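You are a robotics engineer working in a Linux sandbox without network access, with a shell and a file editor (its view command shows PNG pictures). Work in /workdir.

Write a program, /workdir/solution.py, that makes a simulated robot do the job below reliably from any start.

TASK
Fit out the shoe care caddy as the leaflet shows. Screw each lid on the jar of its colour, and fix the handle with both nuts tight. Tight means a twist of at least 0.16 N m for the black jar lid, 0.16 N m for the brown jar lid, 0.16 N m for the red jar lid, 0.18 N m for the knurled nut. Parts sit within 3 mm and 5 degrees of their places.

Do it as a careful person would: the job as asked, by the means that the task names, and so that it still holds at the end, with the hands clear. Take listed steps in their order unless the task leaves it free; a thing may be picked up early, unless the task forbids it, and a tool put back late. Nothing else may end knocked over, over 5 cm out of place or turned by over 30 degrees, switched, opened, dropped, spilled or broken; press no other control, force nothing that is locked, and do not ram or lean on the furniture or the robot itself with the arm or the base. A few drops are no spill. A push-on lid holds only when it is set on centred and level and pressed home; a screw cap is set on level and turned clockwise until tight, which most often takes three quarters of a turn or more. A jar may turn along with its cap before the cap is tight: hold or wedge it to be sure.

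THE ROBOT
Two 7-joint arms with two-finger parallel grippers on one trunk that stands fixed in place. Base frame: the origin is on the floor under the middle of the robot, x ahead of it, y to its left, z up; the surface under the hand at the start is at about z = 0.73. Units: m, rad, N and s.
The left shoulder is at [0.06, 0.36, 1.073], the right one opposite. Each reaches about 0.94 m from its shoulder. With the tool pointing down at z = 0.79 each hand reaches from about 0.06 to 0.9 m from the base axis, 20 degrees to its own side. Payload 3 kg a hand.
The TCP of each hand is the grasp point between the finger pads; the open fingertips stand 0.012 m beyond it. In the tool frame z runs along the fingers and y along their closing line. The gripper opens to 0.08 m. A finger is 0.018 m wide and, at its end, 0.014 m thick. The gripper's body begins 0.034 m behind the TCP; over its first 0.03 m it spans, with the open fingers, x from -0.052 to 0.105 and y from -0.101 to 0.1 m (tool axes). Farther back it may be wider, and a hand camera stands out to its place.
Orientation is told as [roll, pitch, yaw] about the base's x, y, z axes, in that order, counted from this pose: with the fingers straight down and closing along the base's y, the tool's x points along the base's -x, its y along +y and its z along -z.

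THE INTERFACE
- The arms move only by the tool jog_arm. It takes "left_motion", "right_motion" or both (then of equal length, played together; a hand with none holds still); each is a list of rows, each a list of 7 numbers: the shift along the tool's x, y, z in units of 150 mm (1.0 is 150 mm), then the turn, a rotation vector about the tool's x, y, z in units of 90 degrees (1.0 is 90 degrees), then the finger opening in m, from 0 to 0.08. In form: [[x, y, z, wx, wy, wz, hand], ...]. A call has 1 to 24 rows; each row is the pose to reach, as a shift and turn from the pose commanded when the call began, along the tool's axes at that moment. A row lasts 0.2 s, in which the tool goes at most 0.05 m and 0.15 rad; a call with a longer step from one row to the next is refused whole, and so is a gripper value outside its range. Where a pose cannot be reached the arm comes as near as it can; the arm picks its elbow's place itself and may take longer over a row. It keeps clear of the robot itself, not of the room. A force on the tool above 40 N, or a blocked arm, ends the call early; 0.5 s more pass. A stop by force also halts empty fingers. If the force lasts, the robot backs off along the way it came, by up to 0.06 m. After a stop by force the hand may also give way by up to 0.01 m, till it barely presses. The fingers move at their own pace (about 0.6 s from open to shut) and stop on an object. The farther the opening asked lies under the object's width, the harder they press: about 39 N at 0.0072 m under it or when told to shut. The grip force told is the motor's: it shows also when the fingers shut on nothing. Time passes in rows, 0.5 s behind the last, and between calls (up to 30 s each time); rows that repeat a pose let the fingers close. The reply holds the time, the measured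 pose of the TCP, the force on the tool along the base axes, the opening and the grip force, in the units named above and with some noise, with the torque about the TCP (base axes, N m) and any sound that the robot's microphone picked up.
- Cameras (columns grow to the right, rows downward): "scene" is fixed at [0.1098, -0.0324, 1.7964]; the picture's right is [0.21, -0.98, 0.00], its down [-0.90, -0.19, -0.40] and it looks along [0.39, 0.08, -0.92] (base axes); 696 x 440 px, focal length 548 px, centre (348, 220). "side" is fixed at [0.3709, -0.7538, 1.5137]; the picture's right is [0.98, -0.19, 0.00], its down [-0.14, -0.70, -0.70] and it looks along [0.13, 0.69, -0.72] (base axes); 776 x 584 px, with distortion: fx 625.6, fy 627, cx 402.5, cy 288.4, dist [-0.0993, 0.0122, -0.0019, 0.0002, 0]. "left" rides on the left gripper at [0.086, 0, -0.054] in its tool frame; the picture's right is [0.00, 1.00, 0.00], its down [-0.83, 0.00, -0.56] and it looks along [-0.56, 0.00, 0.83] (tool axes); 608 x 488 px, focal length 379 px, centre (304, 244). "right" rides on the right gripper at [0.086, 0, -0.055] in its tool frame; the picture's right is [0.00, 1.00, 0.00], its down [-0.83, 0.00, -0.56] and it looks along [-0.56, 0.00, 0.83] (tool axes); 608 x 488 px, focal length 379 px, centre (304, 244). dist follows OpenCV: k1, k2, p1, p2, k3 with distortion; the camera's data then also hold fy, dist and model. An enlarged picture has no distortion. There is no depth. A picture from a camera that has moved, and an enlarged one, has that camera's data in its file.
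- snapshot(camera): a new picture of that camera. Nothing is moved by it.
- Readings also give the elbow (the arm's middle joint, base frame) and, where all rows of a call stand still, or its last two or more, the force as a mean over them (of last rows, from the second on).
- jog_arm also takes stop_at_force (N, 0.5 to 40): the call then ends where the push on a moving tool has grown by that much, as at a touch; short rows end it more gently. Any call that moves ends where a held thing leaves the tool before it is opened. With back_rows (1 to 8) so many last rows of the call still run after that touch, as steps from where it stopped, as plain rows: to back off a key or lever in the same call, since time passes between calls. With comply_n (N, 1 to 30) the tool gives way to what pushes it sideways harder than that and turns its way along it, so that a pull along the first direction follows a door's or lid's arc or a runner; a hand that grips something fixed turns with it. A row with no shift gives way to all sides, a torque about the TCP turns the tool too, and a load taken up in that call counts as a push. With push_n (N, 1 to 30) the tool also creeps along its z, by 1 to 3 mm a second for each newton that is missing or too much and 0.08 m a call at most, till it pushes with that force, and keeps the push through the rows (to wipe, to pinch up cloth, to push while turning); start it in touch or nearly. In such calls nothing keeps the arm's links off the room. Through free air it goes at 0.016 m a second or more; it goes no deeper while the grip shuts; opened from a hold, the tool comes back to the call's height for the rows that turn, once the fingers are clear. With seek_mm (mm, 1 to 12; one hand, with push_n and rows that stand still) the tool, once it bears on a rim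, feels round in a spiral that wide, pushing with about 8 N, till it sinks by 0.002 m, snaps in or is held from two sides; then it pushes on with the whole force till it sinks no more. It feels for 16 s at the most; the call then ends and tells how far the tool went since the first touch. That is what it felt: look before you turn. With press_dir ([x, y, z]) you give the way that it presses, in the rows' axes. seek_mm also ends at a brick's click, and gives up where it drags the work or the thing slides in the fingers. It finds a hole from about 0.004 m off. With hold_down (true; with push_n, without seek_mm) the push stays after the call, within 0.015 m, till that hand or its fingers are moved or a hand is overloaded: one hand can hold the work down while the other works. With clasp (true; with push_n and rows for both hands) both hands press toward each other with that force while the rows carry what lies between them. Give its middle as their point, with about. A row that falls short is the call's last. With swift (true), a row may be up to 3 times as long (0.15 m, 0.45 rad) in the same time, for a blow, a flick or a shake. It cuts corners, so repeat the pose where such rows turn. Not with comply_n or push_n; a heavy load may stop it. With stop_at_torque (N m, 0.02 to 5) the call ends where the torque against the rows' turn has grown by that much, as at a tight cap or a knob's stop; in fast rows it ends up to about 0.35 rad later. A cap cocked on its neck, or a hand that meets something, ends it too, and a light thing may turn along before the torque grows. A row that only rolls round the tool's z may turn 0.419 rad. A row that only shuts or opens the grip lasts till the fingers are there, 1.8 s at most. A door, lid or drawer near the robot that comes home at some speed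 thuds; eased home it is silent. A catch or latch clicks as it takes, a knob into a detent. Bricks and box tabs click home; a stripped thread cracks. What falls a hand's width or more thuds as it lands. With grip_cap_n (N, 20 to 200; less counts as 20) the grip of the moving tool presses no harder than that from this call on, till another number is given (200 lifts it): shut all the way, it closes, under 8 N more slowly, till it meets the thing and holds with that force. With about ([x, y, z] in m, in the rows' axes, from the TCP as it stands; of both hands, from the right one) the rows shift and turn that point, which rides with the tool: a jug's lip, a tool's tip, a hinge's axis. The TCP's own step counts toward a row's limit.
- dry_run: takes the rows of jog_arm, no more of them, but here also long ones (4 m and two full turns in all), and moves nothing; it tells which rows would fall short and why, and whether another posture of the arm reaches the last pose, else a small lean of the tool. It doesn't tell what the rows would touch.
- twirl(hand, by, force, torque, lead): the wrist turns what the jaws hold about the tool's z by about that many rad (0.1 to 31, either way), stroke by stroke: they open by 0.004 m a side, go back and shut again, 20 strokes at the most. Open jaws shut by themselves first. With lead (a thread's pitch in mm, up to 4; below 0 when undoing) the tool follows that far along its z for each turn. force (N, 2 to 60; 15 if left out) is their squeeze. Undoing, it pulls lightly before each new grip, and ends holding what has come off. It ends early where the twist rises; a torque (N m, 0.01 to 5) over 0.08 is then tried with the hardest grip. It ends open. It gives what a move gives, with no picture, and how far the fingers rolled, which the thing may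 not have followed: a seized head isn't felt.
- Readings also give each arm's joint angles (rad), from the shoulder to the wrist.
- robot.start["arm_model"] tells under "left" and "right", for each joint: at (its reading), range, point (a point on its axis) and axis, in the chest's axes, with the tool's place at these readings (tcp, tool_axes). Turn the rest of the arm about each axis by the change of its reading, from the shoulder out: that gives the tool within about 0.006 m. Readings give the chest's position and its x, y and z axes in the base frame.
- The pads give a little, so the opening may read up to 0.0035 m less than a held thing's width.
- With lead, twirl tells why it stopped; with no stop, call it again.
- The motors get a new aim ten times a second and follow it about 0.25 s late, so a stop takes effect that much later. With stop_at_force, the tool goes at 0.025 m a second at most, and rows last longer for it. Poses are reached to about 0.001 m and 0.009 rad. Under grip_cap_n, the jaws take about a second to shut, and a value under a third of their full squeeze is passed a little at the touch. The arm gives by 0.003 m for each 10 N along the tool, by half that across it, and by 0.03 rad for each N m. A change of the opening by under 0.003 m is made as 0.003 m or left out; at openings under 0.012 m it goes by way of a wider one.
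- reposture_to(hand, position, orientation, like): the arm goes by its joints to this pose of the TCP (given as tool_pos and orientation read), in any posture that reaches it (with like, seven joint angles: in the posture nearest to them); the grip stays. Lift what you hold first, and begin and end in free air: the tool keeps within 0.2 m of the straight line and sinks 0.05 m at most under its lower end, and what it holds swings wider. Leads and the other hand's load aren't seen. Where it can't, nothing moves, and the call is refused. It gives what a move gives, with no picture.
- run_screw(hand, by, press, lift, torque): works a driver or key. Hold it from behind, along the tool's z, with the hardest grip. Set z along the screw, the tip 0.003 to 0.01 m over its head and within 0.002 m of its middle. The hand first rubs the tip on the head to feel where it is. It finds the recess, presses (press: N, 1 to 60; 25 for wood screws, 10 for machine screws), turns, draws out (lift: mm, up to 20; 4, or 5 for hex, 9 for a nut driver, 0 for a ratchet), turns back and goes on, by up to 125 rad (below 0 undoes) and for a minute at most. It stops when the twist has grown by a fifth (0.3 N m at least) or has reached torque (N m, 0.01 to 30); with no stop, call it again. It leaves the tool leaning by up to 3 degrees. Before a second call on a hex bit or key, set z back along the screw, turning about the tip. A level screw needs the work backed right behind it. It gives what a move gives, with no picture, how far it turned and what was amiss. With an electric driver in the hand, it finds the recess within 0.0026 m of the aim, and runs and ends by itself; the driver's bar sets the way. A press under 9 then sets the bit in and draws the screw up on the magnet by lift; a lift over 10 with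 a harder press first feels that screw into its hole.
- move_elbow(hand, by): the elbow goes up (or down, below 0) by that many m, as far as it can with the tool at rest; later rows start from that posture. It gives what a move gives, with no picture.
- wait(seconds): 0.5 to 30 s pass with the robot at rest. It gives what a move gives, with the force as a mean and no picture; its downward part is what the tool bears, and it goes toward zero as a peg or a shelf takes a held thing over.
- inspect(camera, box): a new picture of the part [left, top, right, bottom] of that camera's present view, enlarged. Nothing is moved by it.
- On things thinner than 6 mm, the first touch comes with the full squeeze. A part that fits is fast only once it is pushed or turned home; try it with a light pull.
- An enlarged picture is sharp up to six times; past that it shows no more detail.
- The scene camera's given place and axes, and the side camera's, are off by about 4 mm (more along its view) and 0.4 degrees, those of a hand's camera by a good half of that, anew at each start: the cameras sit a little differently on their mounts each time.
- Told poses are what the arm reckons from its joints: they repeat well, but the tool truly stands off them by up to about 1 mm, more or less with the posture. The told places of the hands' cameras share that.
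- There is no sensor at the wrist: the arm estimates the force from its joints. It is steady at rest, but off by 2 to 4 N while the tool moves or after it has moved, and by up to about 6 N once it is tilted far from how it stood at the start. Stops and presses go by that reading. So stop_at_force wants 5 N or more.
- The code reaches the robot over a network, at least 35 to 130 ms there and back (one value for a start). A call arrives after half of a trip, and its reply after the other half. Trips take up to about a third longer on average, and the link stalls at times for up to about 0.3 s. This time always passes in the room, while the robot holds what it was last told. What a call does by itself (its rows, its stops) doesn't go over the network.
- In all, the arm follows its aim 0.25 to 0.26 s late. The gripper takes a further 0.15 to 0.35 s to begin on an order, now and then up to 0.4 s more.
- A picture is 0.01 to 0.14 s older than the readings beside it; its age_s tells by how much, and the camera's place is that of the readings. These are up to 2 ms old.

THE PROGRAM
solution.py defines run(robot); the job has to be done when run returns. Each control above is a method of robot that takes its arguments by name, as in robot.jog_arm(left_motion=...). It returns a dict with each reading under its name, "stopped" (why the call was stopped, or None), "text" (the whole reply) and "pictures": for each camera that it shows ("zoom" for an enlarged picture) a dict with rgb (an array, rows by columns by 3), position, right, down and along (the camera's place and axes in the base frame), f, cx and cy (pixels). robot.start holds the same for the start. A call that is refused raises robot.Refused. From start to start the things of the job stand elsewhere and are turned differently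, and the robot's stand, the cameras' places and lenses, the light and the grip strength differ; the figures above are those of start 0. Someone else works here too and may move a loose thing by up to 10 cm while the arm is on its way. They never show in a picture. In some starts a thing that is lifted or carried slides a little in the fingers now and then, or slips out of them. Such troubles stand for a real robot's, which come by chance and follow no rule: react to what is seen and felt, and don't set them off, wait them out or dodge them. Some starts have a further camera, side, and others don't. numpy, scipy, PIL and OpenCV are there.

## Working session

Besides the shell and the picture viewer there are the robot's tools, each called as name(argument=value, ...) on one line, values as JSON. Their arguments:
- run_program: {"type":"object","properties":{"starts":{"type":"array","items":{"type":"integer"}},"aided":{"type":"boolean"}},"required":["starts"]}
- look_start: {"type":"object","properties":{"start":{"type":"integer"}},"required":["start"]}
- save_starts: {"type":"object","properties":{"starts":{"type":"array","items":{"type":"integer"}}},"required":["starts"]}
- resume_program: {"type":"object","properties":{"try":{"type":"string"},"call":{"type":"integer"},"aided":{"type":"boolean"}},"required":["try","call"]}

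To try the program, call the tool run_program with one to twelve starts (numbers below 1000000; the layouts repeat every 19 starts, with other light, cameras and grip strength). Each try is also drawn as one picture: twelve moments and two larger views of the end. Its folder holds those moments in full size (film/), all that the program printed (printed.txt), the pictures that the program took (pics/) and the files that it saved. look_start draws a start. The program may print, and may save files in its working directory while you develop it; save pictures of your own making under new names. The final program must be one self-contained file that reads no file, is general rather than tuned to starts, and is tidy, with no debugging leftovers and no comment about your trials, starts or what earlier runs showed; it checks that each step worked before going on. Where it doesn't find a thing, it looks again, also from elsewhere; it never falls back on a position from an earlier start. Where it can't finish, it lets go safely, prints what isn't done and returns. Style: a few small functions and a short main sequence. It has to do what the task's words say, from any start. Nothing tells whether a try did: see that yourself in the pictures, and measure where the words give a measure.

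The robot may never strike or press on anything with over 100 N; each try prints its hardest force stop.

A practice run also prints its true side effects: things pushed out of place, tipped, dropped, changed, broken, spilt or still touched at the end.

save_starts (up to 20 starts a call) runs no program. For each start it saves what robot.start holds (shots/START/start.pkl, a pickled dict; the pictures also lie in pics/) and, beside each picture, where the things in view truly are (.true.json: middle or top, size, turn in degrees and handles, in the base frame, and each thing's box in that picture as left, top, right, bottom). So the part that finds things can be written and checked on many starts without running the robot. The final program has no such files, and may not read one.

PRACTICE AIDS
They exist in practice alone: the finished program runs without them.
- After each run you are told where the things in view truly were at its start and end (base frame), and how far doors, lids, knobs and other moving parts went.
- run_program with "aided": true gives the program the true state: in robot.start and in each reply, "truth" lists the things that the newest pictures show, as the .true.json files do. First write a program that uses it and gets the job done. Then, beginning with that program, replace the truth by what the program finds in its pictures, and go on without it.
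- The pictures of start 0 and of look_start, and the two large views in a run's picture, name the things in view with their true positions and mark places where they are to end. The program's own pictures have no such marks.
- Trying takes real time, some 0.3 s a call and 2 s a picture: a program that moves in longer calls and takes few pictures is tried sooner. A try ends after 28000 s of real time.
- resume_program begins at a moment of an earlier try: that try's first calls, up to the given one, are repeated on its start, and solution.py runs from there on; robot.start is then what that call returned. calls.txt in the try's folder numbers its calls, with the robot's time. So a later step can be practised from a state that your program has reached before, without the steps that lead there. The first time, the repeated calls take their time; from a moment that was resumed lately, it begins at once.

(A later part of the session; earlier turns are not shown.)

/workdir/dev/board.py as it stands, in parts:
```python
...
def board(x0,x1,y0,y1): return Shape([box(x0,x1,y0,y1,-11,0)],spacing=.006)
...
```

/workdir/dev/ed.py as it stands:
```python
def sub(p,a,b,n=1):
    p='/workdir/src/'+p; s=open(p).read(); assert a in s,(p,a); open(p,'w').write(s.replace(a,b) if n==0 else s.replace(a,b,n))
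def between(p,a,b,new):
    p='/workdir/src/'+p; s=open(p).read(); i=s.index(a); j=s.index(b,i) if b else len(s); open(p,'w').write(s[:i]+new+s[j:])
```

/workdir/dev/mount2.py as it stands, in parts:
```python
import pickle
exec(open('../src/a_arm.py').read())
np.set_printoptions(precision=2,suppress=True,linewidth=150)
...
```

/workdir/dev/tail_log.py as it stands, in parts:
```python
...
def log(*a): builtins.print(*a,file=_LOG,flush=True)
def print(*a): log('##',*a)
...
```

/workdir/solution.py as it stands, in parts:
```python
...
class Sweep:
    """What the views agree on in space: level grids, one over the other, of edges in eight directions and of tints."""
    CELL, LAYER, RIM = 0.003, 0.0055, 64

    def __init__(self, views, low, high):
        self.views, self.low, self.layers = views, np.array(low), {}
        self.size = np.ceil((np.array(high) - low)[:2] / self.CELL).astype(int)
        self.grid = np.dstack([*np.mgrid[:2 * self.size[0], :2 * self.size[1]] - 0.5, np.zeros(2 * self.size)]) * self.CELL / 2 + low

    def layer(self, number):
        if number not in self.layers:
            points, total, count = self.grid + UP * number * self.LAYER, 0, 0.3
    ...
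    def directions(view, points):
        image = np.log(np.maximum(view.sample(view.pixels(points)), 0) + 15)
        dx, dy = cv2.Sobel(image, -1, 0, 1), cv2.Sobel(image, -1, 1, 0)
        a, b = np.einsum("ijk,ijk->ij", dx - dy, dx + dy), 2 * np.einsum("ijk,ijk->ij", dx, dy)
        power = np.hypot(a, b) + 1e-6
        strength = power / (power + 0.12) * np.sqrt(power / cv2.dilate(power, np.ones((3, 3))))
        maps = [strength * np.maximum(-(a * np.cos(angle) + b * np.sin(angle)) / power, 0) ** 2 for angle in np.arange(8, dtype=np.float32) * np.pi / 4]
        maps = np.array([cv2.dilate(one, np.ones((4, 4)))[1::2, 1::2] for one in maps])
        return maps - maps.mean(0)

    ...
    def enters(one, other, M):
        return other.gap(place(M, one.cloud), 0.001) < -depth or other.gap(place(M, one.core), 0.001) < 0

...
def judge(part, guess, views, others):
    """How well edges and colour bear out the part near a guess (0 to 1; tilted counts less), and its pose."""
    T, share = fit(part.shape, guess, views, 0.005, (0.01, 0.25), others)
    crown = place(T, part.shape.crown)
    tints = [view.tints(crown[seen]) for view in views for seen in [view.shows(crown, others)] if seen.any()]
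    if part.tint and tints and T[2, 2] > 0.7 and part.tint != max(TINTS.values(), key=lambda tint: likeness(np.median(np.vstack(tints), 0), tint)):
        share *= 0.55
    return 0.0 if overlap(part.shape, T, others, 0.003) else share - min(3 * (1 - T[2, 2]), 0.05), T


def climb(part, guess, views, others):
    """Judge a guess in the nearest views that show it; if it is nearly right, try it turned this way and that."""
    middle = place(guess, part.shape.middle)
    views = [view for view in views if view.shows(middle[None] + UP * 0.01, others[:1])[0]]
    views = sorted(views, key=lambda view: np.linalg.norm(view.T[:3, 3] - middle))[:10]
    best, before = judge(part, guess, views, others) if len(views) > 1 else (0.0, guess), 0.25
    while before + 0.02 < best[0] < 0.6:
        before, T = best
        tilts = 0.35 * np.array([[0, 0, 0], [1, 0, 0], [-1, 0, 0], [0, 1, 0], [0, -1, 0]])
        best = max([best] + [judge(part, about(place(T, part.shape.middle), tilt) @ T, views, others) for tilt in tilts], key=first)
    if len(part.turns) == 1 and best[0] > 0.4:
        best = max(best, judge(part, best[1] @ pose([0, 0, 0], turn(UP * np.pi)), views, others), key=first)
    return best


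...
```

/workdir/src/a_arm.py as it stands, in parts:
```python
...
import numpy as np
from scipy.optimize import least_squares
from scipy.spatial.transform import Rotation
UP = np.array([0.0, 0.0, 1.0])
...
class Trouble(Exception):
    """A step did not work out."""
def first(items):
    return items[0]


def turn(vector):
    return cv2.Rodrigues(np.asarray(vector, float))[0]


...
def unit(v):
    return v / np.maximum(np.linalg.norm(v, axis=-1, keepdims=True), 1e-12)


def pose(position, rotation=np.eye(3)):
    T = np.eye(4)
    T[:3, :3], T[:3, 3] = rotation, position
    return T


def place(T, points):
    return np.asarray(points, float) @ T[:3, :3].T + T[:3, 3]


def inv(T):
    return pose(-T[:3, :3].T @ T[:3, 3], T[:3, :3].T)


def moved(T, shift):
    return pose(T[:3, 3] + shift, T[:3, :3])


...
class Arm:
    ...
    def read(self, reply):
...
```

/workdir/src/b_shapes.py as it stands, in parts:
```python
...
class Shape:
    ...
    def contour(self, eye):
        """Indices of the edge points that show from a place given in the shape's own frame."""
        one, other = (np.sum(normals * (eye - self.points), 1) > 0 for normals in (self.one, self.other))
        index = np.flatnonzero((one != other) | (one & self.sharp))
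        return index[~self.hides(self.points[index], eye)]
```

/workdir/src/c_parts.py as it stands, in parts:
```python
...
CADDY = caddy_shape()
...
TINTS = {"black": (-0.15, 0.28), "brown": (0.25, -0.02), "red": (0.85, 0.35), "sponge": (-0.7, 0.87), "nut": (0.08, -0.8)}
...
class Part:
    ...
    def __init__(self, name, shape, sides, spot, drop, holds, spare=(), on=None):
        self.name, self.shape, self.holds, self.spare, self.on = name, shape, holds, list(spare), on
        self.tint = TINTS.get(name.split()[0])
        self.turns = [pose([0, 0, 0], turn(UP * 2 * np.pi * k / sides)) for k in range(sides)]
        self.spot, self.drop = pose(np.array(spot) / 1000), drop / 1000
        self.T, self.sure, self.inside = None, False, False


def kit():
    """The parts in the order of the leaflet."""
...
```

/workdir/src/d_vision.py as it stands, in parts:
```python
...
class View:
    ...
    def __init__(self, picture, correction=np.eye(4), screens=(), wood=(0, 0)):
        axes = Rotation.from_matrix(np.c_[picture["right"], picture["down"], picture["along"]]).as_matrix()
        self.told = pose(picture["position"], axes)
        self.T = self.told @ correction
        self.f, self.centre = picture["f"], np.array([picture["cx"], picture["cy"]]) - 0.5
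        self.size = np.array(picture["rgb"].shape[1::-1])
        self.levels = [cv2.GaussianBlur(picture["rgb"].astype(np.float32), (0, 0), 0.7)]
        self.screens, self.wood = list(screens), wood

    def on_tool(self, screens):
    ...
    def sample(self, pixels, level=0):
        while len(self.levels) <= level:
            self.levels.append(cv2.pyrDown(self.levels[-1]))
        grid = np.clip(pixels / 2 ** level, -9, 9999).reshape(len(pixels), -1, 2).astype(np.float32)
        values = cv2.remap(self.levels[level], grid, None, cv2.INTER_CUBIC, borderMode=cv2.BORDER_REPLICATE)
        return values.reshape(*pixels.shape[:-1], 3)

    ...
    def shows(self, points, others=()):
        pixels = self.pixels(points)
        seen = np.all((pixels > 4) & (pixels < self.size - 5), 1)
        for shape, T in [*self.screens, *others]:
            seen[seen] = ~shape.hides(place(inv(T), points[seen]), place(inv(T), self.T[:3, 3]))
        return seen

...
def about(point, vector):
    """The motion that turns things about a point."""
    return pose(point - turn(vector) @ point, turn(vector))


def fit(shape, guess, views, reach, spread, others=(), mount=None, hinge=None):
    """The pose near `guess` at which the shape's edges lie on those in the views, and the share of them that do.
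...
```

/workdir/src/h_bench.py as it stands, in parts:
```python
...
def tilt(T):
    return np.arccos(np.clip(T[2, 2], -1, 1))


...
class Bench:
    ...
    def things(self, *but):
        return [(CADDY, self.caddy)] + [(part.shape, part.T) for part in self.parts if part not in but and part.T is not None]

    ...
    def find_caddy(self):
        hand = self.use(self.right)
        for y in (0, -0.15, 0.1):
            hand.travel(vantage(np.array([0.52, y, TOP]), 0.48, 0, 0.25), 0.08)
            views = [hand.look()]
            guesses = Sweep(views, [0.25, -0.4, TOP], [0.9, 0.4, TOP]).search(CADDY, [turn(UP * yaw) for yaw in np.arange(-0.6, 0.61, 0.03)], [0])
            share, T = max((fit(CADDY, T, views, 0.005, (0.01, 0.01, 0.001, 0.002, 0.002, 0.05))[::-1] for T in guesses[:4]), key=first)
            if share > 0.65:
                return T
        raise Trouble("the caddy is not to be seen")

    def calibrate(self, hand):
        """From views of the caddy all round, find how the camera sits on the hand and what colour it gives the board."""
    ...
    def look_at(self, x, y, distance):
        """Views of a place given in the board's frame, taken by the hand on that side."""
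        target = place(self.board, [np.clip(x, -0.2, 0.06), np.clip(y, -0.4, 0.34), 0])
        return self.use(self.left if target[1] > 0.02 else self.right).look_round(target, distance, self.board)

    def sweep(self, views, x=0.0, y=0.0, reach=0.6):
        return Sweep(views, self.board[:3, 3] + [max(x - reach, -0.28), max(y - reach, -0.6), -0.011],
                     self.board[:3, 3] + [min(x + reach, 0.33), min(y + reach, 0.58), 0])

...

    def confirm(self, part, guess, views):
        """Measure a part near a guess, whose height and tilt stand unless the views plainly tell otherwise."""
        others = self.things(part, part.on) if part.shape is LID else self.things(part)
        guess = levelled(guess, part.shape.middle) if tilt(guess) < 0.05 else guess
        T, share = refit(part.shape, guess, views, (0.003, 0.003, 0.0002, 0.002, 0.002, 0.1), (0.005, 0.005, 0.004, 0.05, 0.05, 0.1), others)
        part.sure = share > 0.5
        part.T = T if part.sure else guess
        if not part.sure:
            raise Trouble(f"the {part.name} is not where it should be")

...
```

View /tmp/p.png

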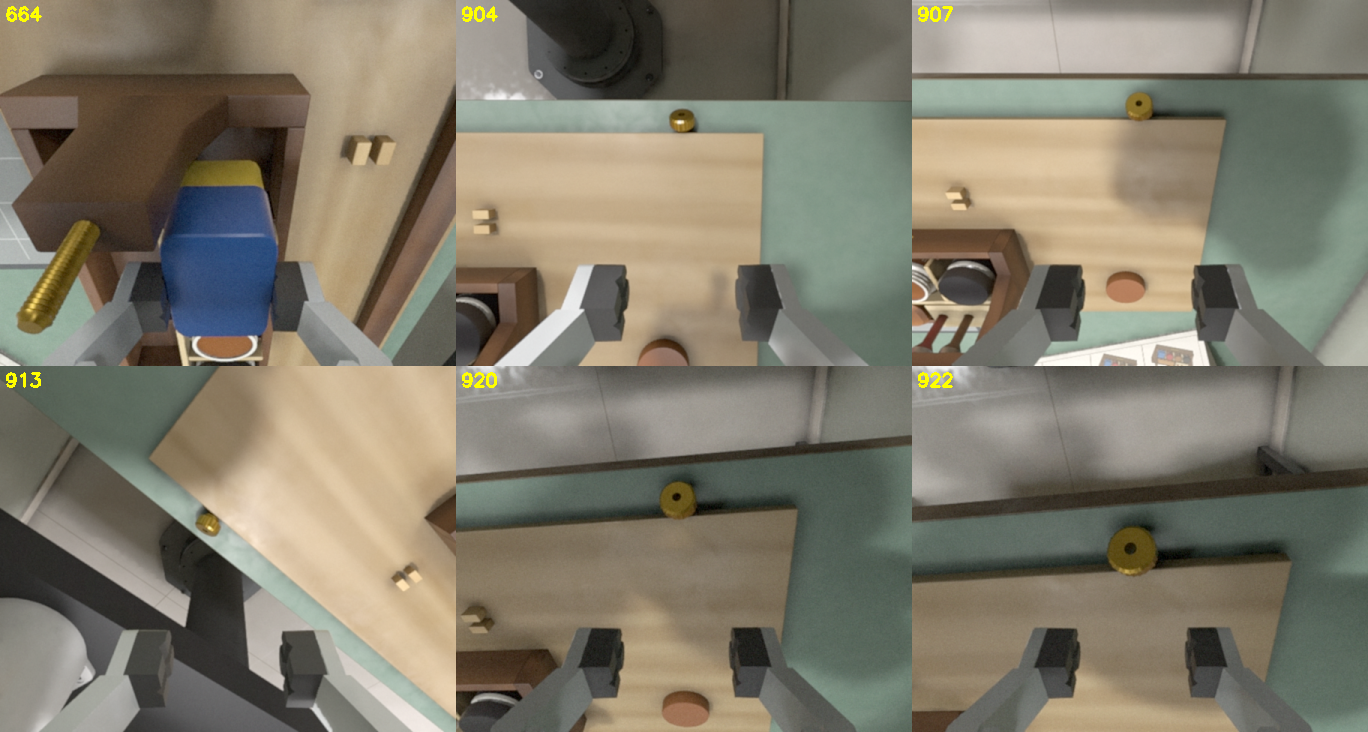

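```bash
cd /workdir; cat > src/f_find.py <<'E'


# ---------------------------------------------------------------- finding things

def likeness(tints, tint):
    return np.exp(-np.sum((tints - np.float32(tint)) ** 2, -1) / (2 * 0.25 ** 2))


class Sweep:
    """What the views agree on in space: level grids, one over the other, of edges in eight directions and of tints.

    Edges that the `former` views show as well do not count."""
    CELL, LAYER = 0.003, 0.0055

    def __init__(self, views, low, high, former=()):
        self.views, self.former, self.low, self.layers = views, former, np.array(low), []
        self.size = np.ceil((np.array(high) - low)[:2] / self.CELL).astype(int)
        self.grid = np.dstack([*np.mgrid[:2 * self.size[0], :2 * self.size[1]] - 0.5, np.zeros(2 * self.size)]) * self.CELL / 2 + low

    def layer(self, views, points):
        total, count = np.zeros((8 + len(TINTS), *self.size), np.float32), 0.3
        for view in views:
            coarse = points[4::8, 4::8]
            seen = view.shows(coarse.reshape(-1, 3)).reshape(coarse.shape[:2]).astype(np.float32)
            if seen.any():
                seen, tints = cv2.resize(cv2.erode(seen, None), self.size[::-1]), view.tints(points[::2, ::2])
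                total += seen * np.array([*self.directions(view, points), *(likeness(tints, tint) for tint in TINTS.values())])
                count = count + seen
        return total / np.maximum(count, 2.3)

    def volume(self, count):
        """The lowest layers, so many of them."""
        while len(self.layers) < count:
            points = self.grid + UP * len(self.layers) * self.LAYER
            self.layers.append(self.layer(self.views, points))
            self.layers[-1][:8] -= np.maximum(self.layer(self.former, points)[:8], 0)
        return np.stack(self.layers[:count], 1)

    @staticmethod
    def directions(view, points):
        pixels = view.pixels(points).astype(np.float32)
        image = np.log(np.maximum(view.sample(pixels), 0) + 15)
        dx, dy = cv2.Sobel(image, -1, 0, 1), cv2.Sobel(image, -1, 1, 0)
        a, b = np.einsum("ijk,ijk->ij", dx - dy, dx + dy), 2 * np.einsum("ijk,ijk->ij", dx, dy)
        power = np.hypot(a, b) + 1e-6
        strength = power / (power + 0.12) * np.sqrt(power / cv2.dilate(power, np.ones((3, 3)))) * cv2.remap(view.news, pixels, None, cv2.INTER_NEAREST)
        maps = [strength * np.maximum(-(a * np.cos(angle) + b * np.sin(angle)) / power, 0) ** 2 for angle in np.arange(8, dtype=np.float32) * np.pi / 4]
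        maps = np.array([cv2.dilate(one, np.ones((4, 4)))[1::2, 1::2] for one in maps])
        return maps - maps.mean(0)

    def votes(self, shape, R, yaws, tint):
        """For a shape tilted by R and turned by each yaw, the cells that speak for it: their grid, layer, x and y, from under its middle."""
        index = shape.contour(shape.middle + R[2])
        index = index[np.abs(shape.tangents[index] @ R[2]) < 0.6]
        index = index[np.linspace(0, len(index) - 1, 60 * bool(len(index))).astype(int)]
        points, tangents = np.vstack([shape.points[index], np.repeat(shape.crown, 2 * bool(tint), 0)]), shape.tangents[index] @ R.T
        for yaw in yaws:
            T = resting(shape, turn(UP * yaw) @ R)
            grids = np.round((np.arctan2(tangents[:, 1], tangents[:, 0]) + yaw) * 8 / np.pi) % 8
            grids = np.r_[grids, [8 + list(TINTS.values()).index(tint) for _ in points[len(index):]]]
            yield T, np.c_[grids, np.round(place(T, points) / [self.CELL, self.CELL, self.LAYER])[:, [2, 0, 1]]].astype(int)

    def search(self, shape, R, yaws, floors, tint=None):
        """Scores and poses, best first, for a shape tilted by R, turned by one of the yaws and lying on one of the lowest layers."""
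        rim, (width, length) = int(shape.radius / self.CELL) + 2, self.size
        volume = np.pad(self.volume(floors + 1 + int(np.ptp(shape.cloud @ R[2]) / self.LAYER)), ((0, 0), (0, 1), (rim, rim), (rim, rim)))
        best, which, poses = np.full((floors, *self.size), -99.0, np.float32), np.zeros((floors, *self.size), int), []
        for T, votes in self.votes(shape, R, yaws, tint):
            score = np.zeros_like(best)
            for grid, z, x, y in votes + [0, 0, rim, rim]:
                score += volume[grid, z:z + floors, x:x + width, y:y + length]
            which[score > best], best = len(poses), np.maximum(best, score)
            poses.append(T)
        peaks = np.argwhere(best == maximum_filter(best, 5))
        return [(best[z, x, y] / 60, moved(poses[which[z, x, y]], self.low + [x * self.CELL, y * self.CELL, z * self.LAYER]))
                for z, x, y in peaks[np.argsort(-best[tuple(peaks.T)])[:80]]]


def resting(shape, R):
    """The pose at which a shape so turned rests on the origin."""
    return pose([*-(R @ shape.middle)[:2], -(shape.cloud @ R[2]).min()], R)


def raised(direction):
    """The least turn that makes a direction point up."""
    return turn(unit(np.cross(direction, UP) + [1e-9, 0, 0]) * np.arccos(np.clip(direction[2], -1, 1)))


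def tilts(part):
    """Ways that a part may lie, from its six sides on, that differ by more than its edges can be told apart."""
    steps, kept, seen = np.arange(3000) + 0.5, [], []
    height, corners = 1 - steps / 1500, (part.shape.cloud - part.shape.middle)[::5]
    spiral = np.c_[np.sqrt(1 - height ** 2)[:, None] * np.c_[np.cos(2.4 * steps), np.sin(2.4 * steps)], height]
    for up in np.vstack([np.eye(3)[::-1], -np.eye(3), spiral]):
        if np.ptp(corners @ up) < 0.11 and (not seen or np.abs(corners @ (up - seen).T).max(0).min() > min(0.008, 0.3 * part.shape.radius)):
            kept.append(raised(up))
            seen += [S[:3, :3] @ up for S in part.turns]
    return kept


def spacing(shape, T, others):
    """How far a shape at this pose stays from the nearest of the others, up to 0.01 m; below 0, how deep it enters."""
    def gap(one, other, M):
        return -0.01 if other.gap(place(M, one.core), 0.001) < 0 else other.gap(place(M, one.cloud), 0.01)

    return min([0.01] + [min(gap(shape, other, inv(S) @ T), gap(other, shape, inv(T) @ S)) for other, S in others
                         if np.linalg.norm(place(S, other.middle) - place(T, shape.middle)) < other.radius + shape.radius + 0.01])


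def judge(part, guess, views, others):
    """How well edges and colour bear out the part near a guess (0 to 1; tilted counts less), and its pose."""
    T, share = fit(part.shape, guess, views, 0.005, (0.01, 0.25), others)
    crown = place(T, part.shape.crown)
    tints = [view.tints(crown[seen]) for view in views for seen in [view.shows(crown, others)] if seen.any()]
    if part.tint and tints and T[2, 2] > 0.7 and part.tint != max(TINTS.values(), key=lambda tint: likeness(np.median(np.vstack(tints), 0), tint)):
        share *= 0.55
    return 0.0 if spacing(part.shape, T, others) < -0.002 else share - min(3 * (1 - T[2, 2]), 0.03), T


def climb(part, guess, views, others):
    """Judge a guess in the nearest views that show it; if it is nearly right, try it turned this way and that."""
    middle = place(guess, part.shape.middle)
    views = [view for view in views if view.shows(middle[None] + UP * 0.01, others[:1])[0]]
    views = sorted(views, key=lambda view: np.linalg.norm(view.T[:3, 3] - middle))[:10]
    best, before = judge(part, guess, views, others) if len(views) > 1 else (0.0, guess), 0.3
    while before + 0.02 < best[0] < 0.6:
        before, T = best
        swings = 0.35 * np.array([[0, 0, 0], [1, 0, 0], [-1, 0, 0], [0, 1, 0], [0, -1, 0]])
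        best = max([best] + [judge(part, about(place(T, part.shape.middle), swing) @ T, views, others) for swing in swings], key=first)
    if len(part.turns) == 1 and best[0] > 0.4:
        best = max([best] + [judge(part, best[1] @ about(part.shape.middle, np.pi * axis), views, others) for axis in np.eye(3)], key=first)
    return best


def locate(part, sweep, others, ways, floors, tries):
    """The best score and pose for a part that lies in one of these ways on one of the sweep's lowest layers."""
    guesses, best = [], (0.0, None)
    for R in ways:
        sides = len(part.turns) if abs(R[2, 2]) > 0.99 else 1
        yaws = np.linspace(0, 2 * np.pi / sides, int(np.ceil(2 * np.pi * part.shape.radius / 0.008 / sides)), endpoint=False)
        guesses += sweep.search(part.shape, R, yaws, floors, part.tint)
    guesses = (T for _, T in sorted(guesses, key=first, reverse=True) if spacing(part.shape, T, others) > -0.006)
    for guess in itertools.islice(guesses, tries):
        best = max(best, climb(part, guess, sweep.views, others), key=first)
        if best[0] > 0.7:
            break
    return best
E
python3 - <<'E'
exec(open('/workdir/dev/ed.py').read())
sub('a_arm.py','from scipy.optimize','from scipy.ndimage import maximum_filter\nfrom scipy.optimize')
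sub('d_vision.py','''        self.screens, self.wood = list(screens), wood
''','''        self.screens, self.wood, self.news = list(screens), wood, np.ones(self.size[::-1], np.float32)

    def explain(self, things):
        """Strike out of the view's news the pixels along the edges of known things."""
        self.news = np.ones_like(self.news)
        for k, (shape, T) in enumerate(things):
            points = place(T, shape.points[shape.contour(place(inv(T), self.T[:3, 3]))])
            points = points[self.shows(points, things[:k] + things[k + 1:])]
            for pixel, radius in zip(self.pixels(points), 0.003 * self.f / place(inv(self.T), points)[:, 2]):
                cv2.circle(self.news, pixel.round().astype(int).tolist(), round(radius), 0, -1)
        return self
''')
sub('h_bench.py','''.search(CADDY, [turn(UP * yaw) for yaw in np.arange(-0.6, 0.61, 0.03)], [0])''','''.search(CADDY, np.eye(3), np.arange(-0.6, 0.61, 0.03), 1)''')
sub('h_bench.py','for T in guesses[:4])','for _, T in guesses[:4])')
between('h_bench.py','    def sweep(','    def confirm(','''    def sweep(self, views, x=0.0, y=0.0, reach=0.6, former=()):
        return Sweep(views, self.board[:3, 3] + [max(x - reach, -0.3), max(y - reach, -0.65), -0.011],
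                     self.board[:3, 3] + [min(x + reach, 0.36), min(y + reach, 0.58), 0], former)

    def survey(self):
        """Find the caddy, then the parts, large ones first."""
        self.board = self.caddy = self.find_caddy()
        views = self.calibrate(self.right) + self.look_at(-0.07, -0.28, 0.41) + self.calibrate(self.left) + self.look_at(-0.07, 0.28, 0.41)
        sweep = self.sweep(views)
        for part in sorted(self.parts, key=lambda part: -part.shape.radius):
            score, T = locate(part, sweep, self.things(part), [np.eye(3)], 3, 6)
            part.T, part.sure = T if score > 0.4 else None, score > 0.62 and tilt(T) < 0.4
        views = [view.explain(self.things()) for view in views]
        for part in self.parts:
            part.former = views if part.sure else []

    def search(self, part):
        """Look for a part, however it may lie: closely where it was last known, then round there, then all over the table."""
        places = [] if part.T is None else [(*place(inv(self.board) @ part.T, part.shape.middle)[:2], distance) for distance in (0.27, 0.4)]
        for x, y, distance in places + [(x, y, 0.4) for x in (-0.12, 0.15) for y in (0.3, 0, -0.3)]:
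            views = [view.explain(self.things(part)) for view in self.look_at(x, y, distance)]
            sweep = self.sweep(views, x, y, max(distance - 0.15, part.shape.radius + 0.06), part.former)
            for ways, floors in (([np.eye(3)], 3), (tilts(part), 13)):
                score, T = locate(part, sweep, self.things(part), ways, floors, 4 + len(ways) // 5)
                if score > (0.7 if len(ways) == 1 else 0.52):
                    part.T, part.sure = T, True
                    return
        part.T = None
        raise Trouble(f"the {part.name} is not to be seen")

''')
sub('c_parts.py','self.T, self.sure, self.inside = None, False, False','self.T, self.sure, self.inside, self.former = None, False, False, []')
E
cat dev/t_find4.py | head -30; python3 - <<'E'
exec(open('/workdir/dev/lab.py').read())
seen=set()
for p in kit():
    if id(p.shape) in seen: continue
    seen.add(id(p.shape)); t=time.time(); w=tilts(p); print(p.name,len(w),len(w)*int(2*np.pi*p.shape.radius/.008),f'{time.time()-t:.1f}s')
E
```

```text
from lab import *
def load2(s):
    log,C=pickle.load(open(sorted(glob.glob(f'/workdir/runs/*_start{s}/sv2.pkl'))[-1],'rb')); vs=[]
    for side,cal,c,T,corr in log:
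        c['rgb']=cv2.imdecode(c['rgb'],1); v=View(c,corr,[(fingers(80),T),(RACKS,C)]); v.side,v.cal=side,cal; vs.append(v)
    grid=place(C,np.c_[np.mgrid[-.2:.1:.02,-.38:.38:.02].reshape(2,-1).T,np.zeros(len(np.mgrid[-.2:.1:.02,-.38:.38:.02].reshape(2,-1).T))])
    for sd in ('left','right'):
        mine=[v for v in vs if v.side==sd]; w=np.median(np.vstack([v.tints(grid[v.shows(grid,[(CADDY,C)])]) for v in mine if v.cal]),0)
        for v in mine: v.wood=w
    truth=json.load(open(f'/workdir/shots/{s%19}/pics/000_scene.true.json')); l=survey(s%19)
    return vs,C,(l[0][-1] if l else truth if isinstance(truth,list) else truth['things'])
def tname(p): 
    w=p.name.split()
    return lambda n: all(x in n for x in w) and ('lid' in n)==('lid' in w) and ('block' in n)==('block' in w)
if __name__=='__main__':
  for s in map(int,sys.argv[1:]):
    vs,C,truth=load2(s); t=time.time(); parts=kit()
    sw=Sweep(vs,C[:3,3]+[-.29,-.52,-.011],C[:3,3]+[.27,.53,0]); out=[]; known=[(CADDY,C)]
    for p in sorted(parts,key=lambda p:-p.shape.radius):
        t0=time.time(); share,T=locate(p,sw,known)
        d=[np.linalg.norm(place(T,p.shape.middle)-x['centre']) for x in truth if tname(p)(x['name'])]
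        out.append(''.join(w[:2] for w in p.name.split())+f" {share*100:.0f}"+('?' if not d else '' if min(d)<.004 else f'({min(d)*1000:.0f})')+(f't{np.degrees(np.arccos(T[2,2])):.0f}' if T[2,2]<.99 else '')+('FLIP' if p.shape is LONG and T[0,0]<0 else '')+(f'[{time.time()-t0:.0f}s]' if time.time()-t0>3 else ''))
        if share>.5: known.append((p.shape,T)); p.T=T
    print(s,round(time.time()-t),'; '.join(out),flush=True)
    pickle.dump([(k,T) for sh,T in known for k in 'CADDY LONG SHORT JAR LID SPONGE BRUSH BLOCK DAUBER HANDLE NUT'.split() if globals()[k] is sh],open(f'/tmp/found_{s}.pkl','wb'))
long divider 155 16585 0.0s
short divider 48 1440 0.1s
black jar 15 420 0.3s
black lid 9 198 0.1s
sponge 67 2278 0.1s
brush 115 7245 0.1s
dauber block 160 7040 0.1s
black dauber 15 570 0.1s
handle 72 8784 0.0s
nut 9 99 0.1s
```

```bash
cd /workdir; ls; ls dev src; wc -l src/*.py dev/tail*.py; cat dev/mk.sh; cat dev/resume.txt; cat src/a_arm.py
```

```text
__pycache__
dev
pics
runs
shots
solution.py
src
start0
truth_all.txt
dev:
ba.py
ba_caddy.py
ba_caddy2.py
ba_caddy3.py
board.py
cache_0.pkl
cache_1.pkl
cache_10.pkl
cache_11.pkl
cache_13.pkl
cache_14.pkl
cache_15.pkl
cache_16.pkl
cache_17.pkl
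cache_2.pkl
cache_3.pkl
cache_4.pkl
cache_5.pkl
cache_6.pkl
cache_7.pkl
cache_8.pkl
cache_9.pkl
dims.py
dims2.py
dims3.py
dims4.py
dims5.py
dims6.py
e_cal.pkl
e_right0.npy
ed.py
fing.py
geo.py
grid.py
lab.py
lg.sh
lib0.py
lsq.py
mk.sh
mount.py
mount2.py
pics.py
resume.txt
sheet.py
spread.py
t1.py
t_caddy.py
t_cal.py
t_col.py
t_find.py
t_find2.py
t_find3.py
t_find4.py
t_ik.py
t_nut.py
t_nut2.py
t_plan.py
t_route.py
t_show.py
tail_cal.py
tail_log.py
tail_skip.py
tail_survey.py
tail_sv2.py
tail_x0.py
tail_x1.py
tail_x2.py
tail_x3.py

src:
a_arm.py
b_shapes.py
c_parts.py
d_vision.py
e_hand.py
f_find.py
g_plan.py
h_bench.py
i_steps.py
  155 src/a_arm.py
  113 src/b_shapes.py
   98 src/c_parts.py
  132 src/d_vision.py
   82 src/e_hand.py
  147 src/f_find.py
  101 src/g_plan.py
  133 src/h_bench.py
  253 src/i_steps.py
   33 dev/tail_cal.py
   64 dev/tail_log.py
   20 dev/tail_skip.py
   30 dev/tail_survey.py
   19 dev/tail_sv2.py
   18 dev/tail_x0.py
   35 dev/tail_x1.py
   57 dev/tail_x2.py
   11 dev/tail_x3.py
 1501 total
#!/bin/bash
cd /workdir; cat src/*.py $(for t in "$@"; do echo dev/tail_$t.py; done) > solution.py; python3 -m py_compile solution.py && echo ok
025_start38/st/307.pkl
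import collections
import copy
import functools
import itertools

import cv2
import numpy as np
from scipy.ndimage import maximum_filter
from scipy.optimize import least_squares
from scipy.spatial.transform import Rotation

UP = np.array([0.0, 0.0, 1.0])
DOWN = np.diag([-1.0, 1.0, -1.0])
TOP = 0.741


class Trouble(Exception):
    """A step did not work out."""


def first(items):
    return items[0]


def turn(vector):
    return cv2.Rodrigues(np.asarray(vector, float))[0]


def turn_of(matrix):
    return Rotation.from_matrix(matrix).as_rotvec()


def unit(v):
    return v / np.maximum(np.linalg.norm(v, axis=-1, keepdims=True), 1e-12)


def pose(position, rotation=np.eye(3)):
    T = np.eye(4)
    T[:3, :3], T[:3, 3] = rotation, position
    return T


def place(T, points):
    return np.asarray(points, float) @ T[:3, :3].T + T[:3, 3]


def inv(T):
    return pose(-T[:3, :3].T @ T[:3, 3], T[:3, :3].T)


def moved(T, shift):
    return pose(T[:3, 3] + shift, T[:3, :3])


def downward(yaw, pitch=0.0):
    """Tool axes with the fingers down; pitch turns the camera's view towards the vertical."""
    return turn(UP * yaw) @ turn([0, pitch, 0]) @ DOWN


class Arm:
    def __init__(self, robot, side):
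        self.robot, self.side = robot, side
        model = robot.start["arm_model"][side]
        chest = pose(robot.start["chest position"], np.array(robot.start["chest axes"]).T)
        self.q0, self.range = np.array(model["at"]), np.array(model["range"])
        self.points = place(chest, model["point"])
        self.axes = unit(np.array(model["axis"]) @ chest[:3, :3].T)
        self.tool0 = chest @ pose(model["tcp"], np.array(model["tool_axes"]).T)
        self.sign = np.sign(self.axes[0, 2])
        self.jaws = 0.08
        self.read(robot.start)

    def read(self, reply):
        self.reply = reply
        angles = Rotation.from_euler("xyz", reply[self.side + "_orientation"])
        self.T = pose(reply[self.side + "_tool_pos"], angles.as_matrix() @ DOWN)
        self.q = np.array(reply[self.side + "_joint angles"])
        self.opening = reply[self.side + "_opening"]
        self.force = np.array(reply[self.side + "_force"])
        self.torque = np.array(reply[self.side + "_wrist_torque"])
        return reply

    def chain(self, q):
        T, points, axes = np.eye(4), [], []
        for point, axis, angle in zip(self.points, self.axes, q - self.q0):
            points.append(place(T, point))
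            axes.append(T[:3, :3] @ axis)
            R = turn(axis * angle)
            T = T @ pose(point - R @ point, R)
        return T @ self.tool0, np.array(points), np.array(axes)

    def posture(self, goal):
        """Joint angles for a tool pose and how awkward they are (inf: out of reach).

        The elbow stays up; where the arm has to fold too far, it swings to the robot's right."""
        offset = goal[:3, 3] - self.points[0]
        if np.linalg.norm(offset - 0.21 * goal[:3, 2]) > 0.81:
            return self.q, np.inf
        bearing = np.arctan2(offset[1], offset[0])
        yaw = np.arctan2(-goal[0, 1], goal[1, 1])
        low, high = self.range[:, 0] + 0.12, self.range[:, 1] - 0.12
        low[3], high[3] = 0.6, self.range[3, 1] - 0.03
        roll = (self.sign * (bearing - yaw) - low[6] + 0.28) % (2 * np.pi) + low[6] - 0.28
        near = np.clip((0.32 - np.hypot(*offset[:2])) / 0.1, 0, 1)
        rest = np.array([self.sign * bearing, 0.0, 0.0, 2.2, 0.0, 1.0, roll])
        rest += near * np.array([0.6 * self.sign, -0.9, -0.8 * self.sign, 0.5, -0.6 * self.sign, 0, 0])
        weight = np.array([0.3, 0.02, 1.0, 0.02, 0.5, 0.02, 0.02])

        def misses(q):
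            T = self.chain(q)[0]
            return np.r_[300 * (T[:3, 3] - goal[:3, 3]), 100 * turn_of(T[:3, :3] @ goal[:3, :3].T), weight * (q - rest)]

        def slopes(q):
            T, points, axes = self.chain(q)
            return np.vstack([300 * np.cross(axes, T[:3, 3] - points).T, 100 * axes.T, np.diag(weight)])

        fit = least_squares(misses, np.clip(rest, low + 0.01, high - 0.01), slopes, bounds=(low, high), max_nfev=60)
        if np.linalg.norm(fit.fun[:6]) > 0.3:
            return fit.x, np.inf
        room = np.minimum(fit.x - low, high - fit.x)
        return fit.x, np.linalg.norm(fit.fun[6:]) + np.sum(np.clip(0.25 - room, 0, None)) + near

    def jog(self, goals, jaws=None, step=0.04, angle=0.14, rest=0, **options):
        """Straight moves through the given tool poses; returns why the arm stopped, if it did."""
        self.jaws = self.jaws if jaws is None else jaws
        path = [self.T]
        for goal in np.reshape(goals, (-1, 4, 4)):
            start = path[-1]
            shift, swing = goal[:3, 3] - start[:3, 3], turn_of(goal[:3, :3] @ start[:3, :3].T)
            count = int(np.ceil(max(np.linalg.norm(shift) / step, np.linalg.norm(swing) / angle, 1)))
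            path += [pose(start[:3, 3] + shift * s, turn(swing * s) @ start[:3, :3]) for s in np.arange(1, count + 1) / count]
        path += [path[-1]] * rest
        for begin in range(0, len(path) - 1, 24):
            rows = [inv(path[begin]) @ T for T in path[begin + 1:begin + 25]]
            rows = [[*(T[:3, 3] / 0.15).tolist(), *(turn_of(T[:3, :3]) / (np.pi / 2)).tolist(), float(self.jaws)] for T in rows]
            self.read(self.robot.jog_arm(**{self.side + "_motion": rows}, **options))
            if self.reply["stopped"]:
                break
        return self.reply["stopped"]

    def wait(self, seconds=0.5):
        self.read(self.robot.wait(seconds=seconds))

    def swing(self, goal):
        """Go to a pose in free air by the joints, ending in the planned posture."""
        q, cost = self.posture(goal)
        if not np.isfinite(cost):
            raise Trouble(f"the {self.side} hand cannot reach {goal[:3, 3].round(3)}")
        angles = Rotation.from_matrix(goal[:3, :3] @ DOWN).as_euler("xyz")
        self.read(self.robot.reposture_to(hand=self.side, position=goal[:3, 3].tolist(), orientation=angles.tolist(), like=q.tolist()))

    def arc(self, goal):
        """Tool poses from here to a goal, the way round that the joints allow."""
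        end = self.posture(goal)[0]
        return [self.T, *(self.chain(self.q + share * (end - self.q))[0] for share in np.arange(1, 12) / 12), goal]
```

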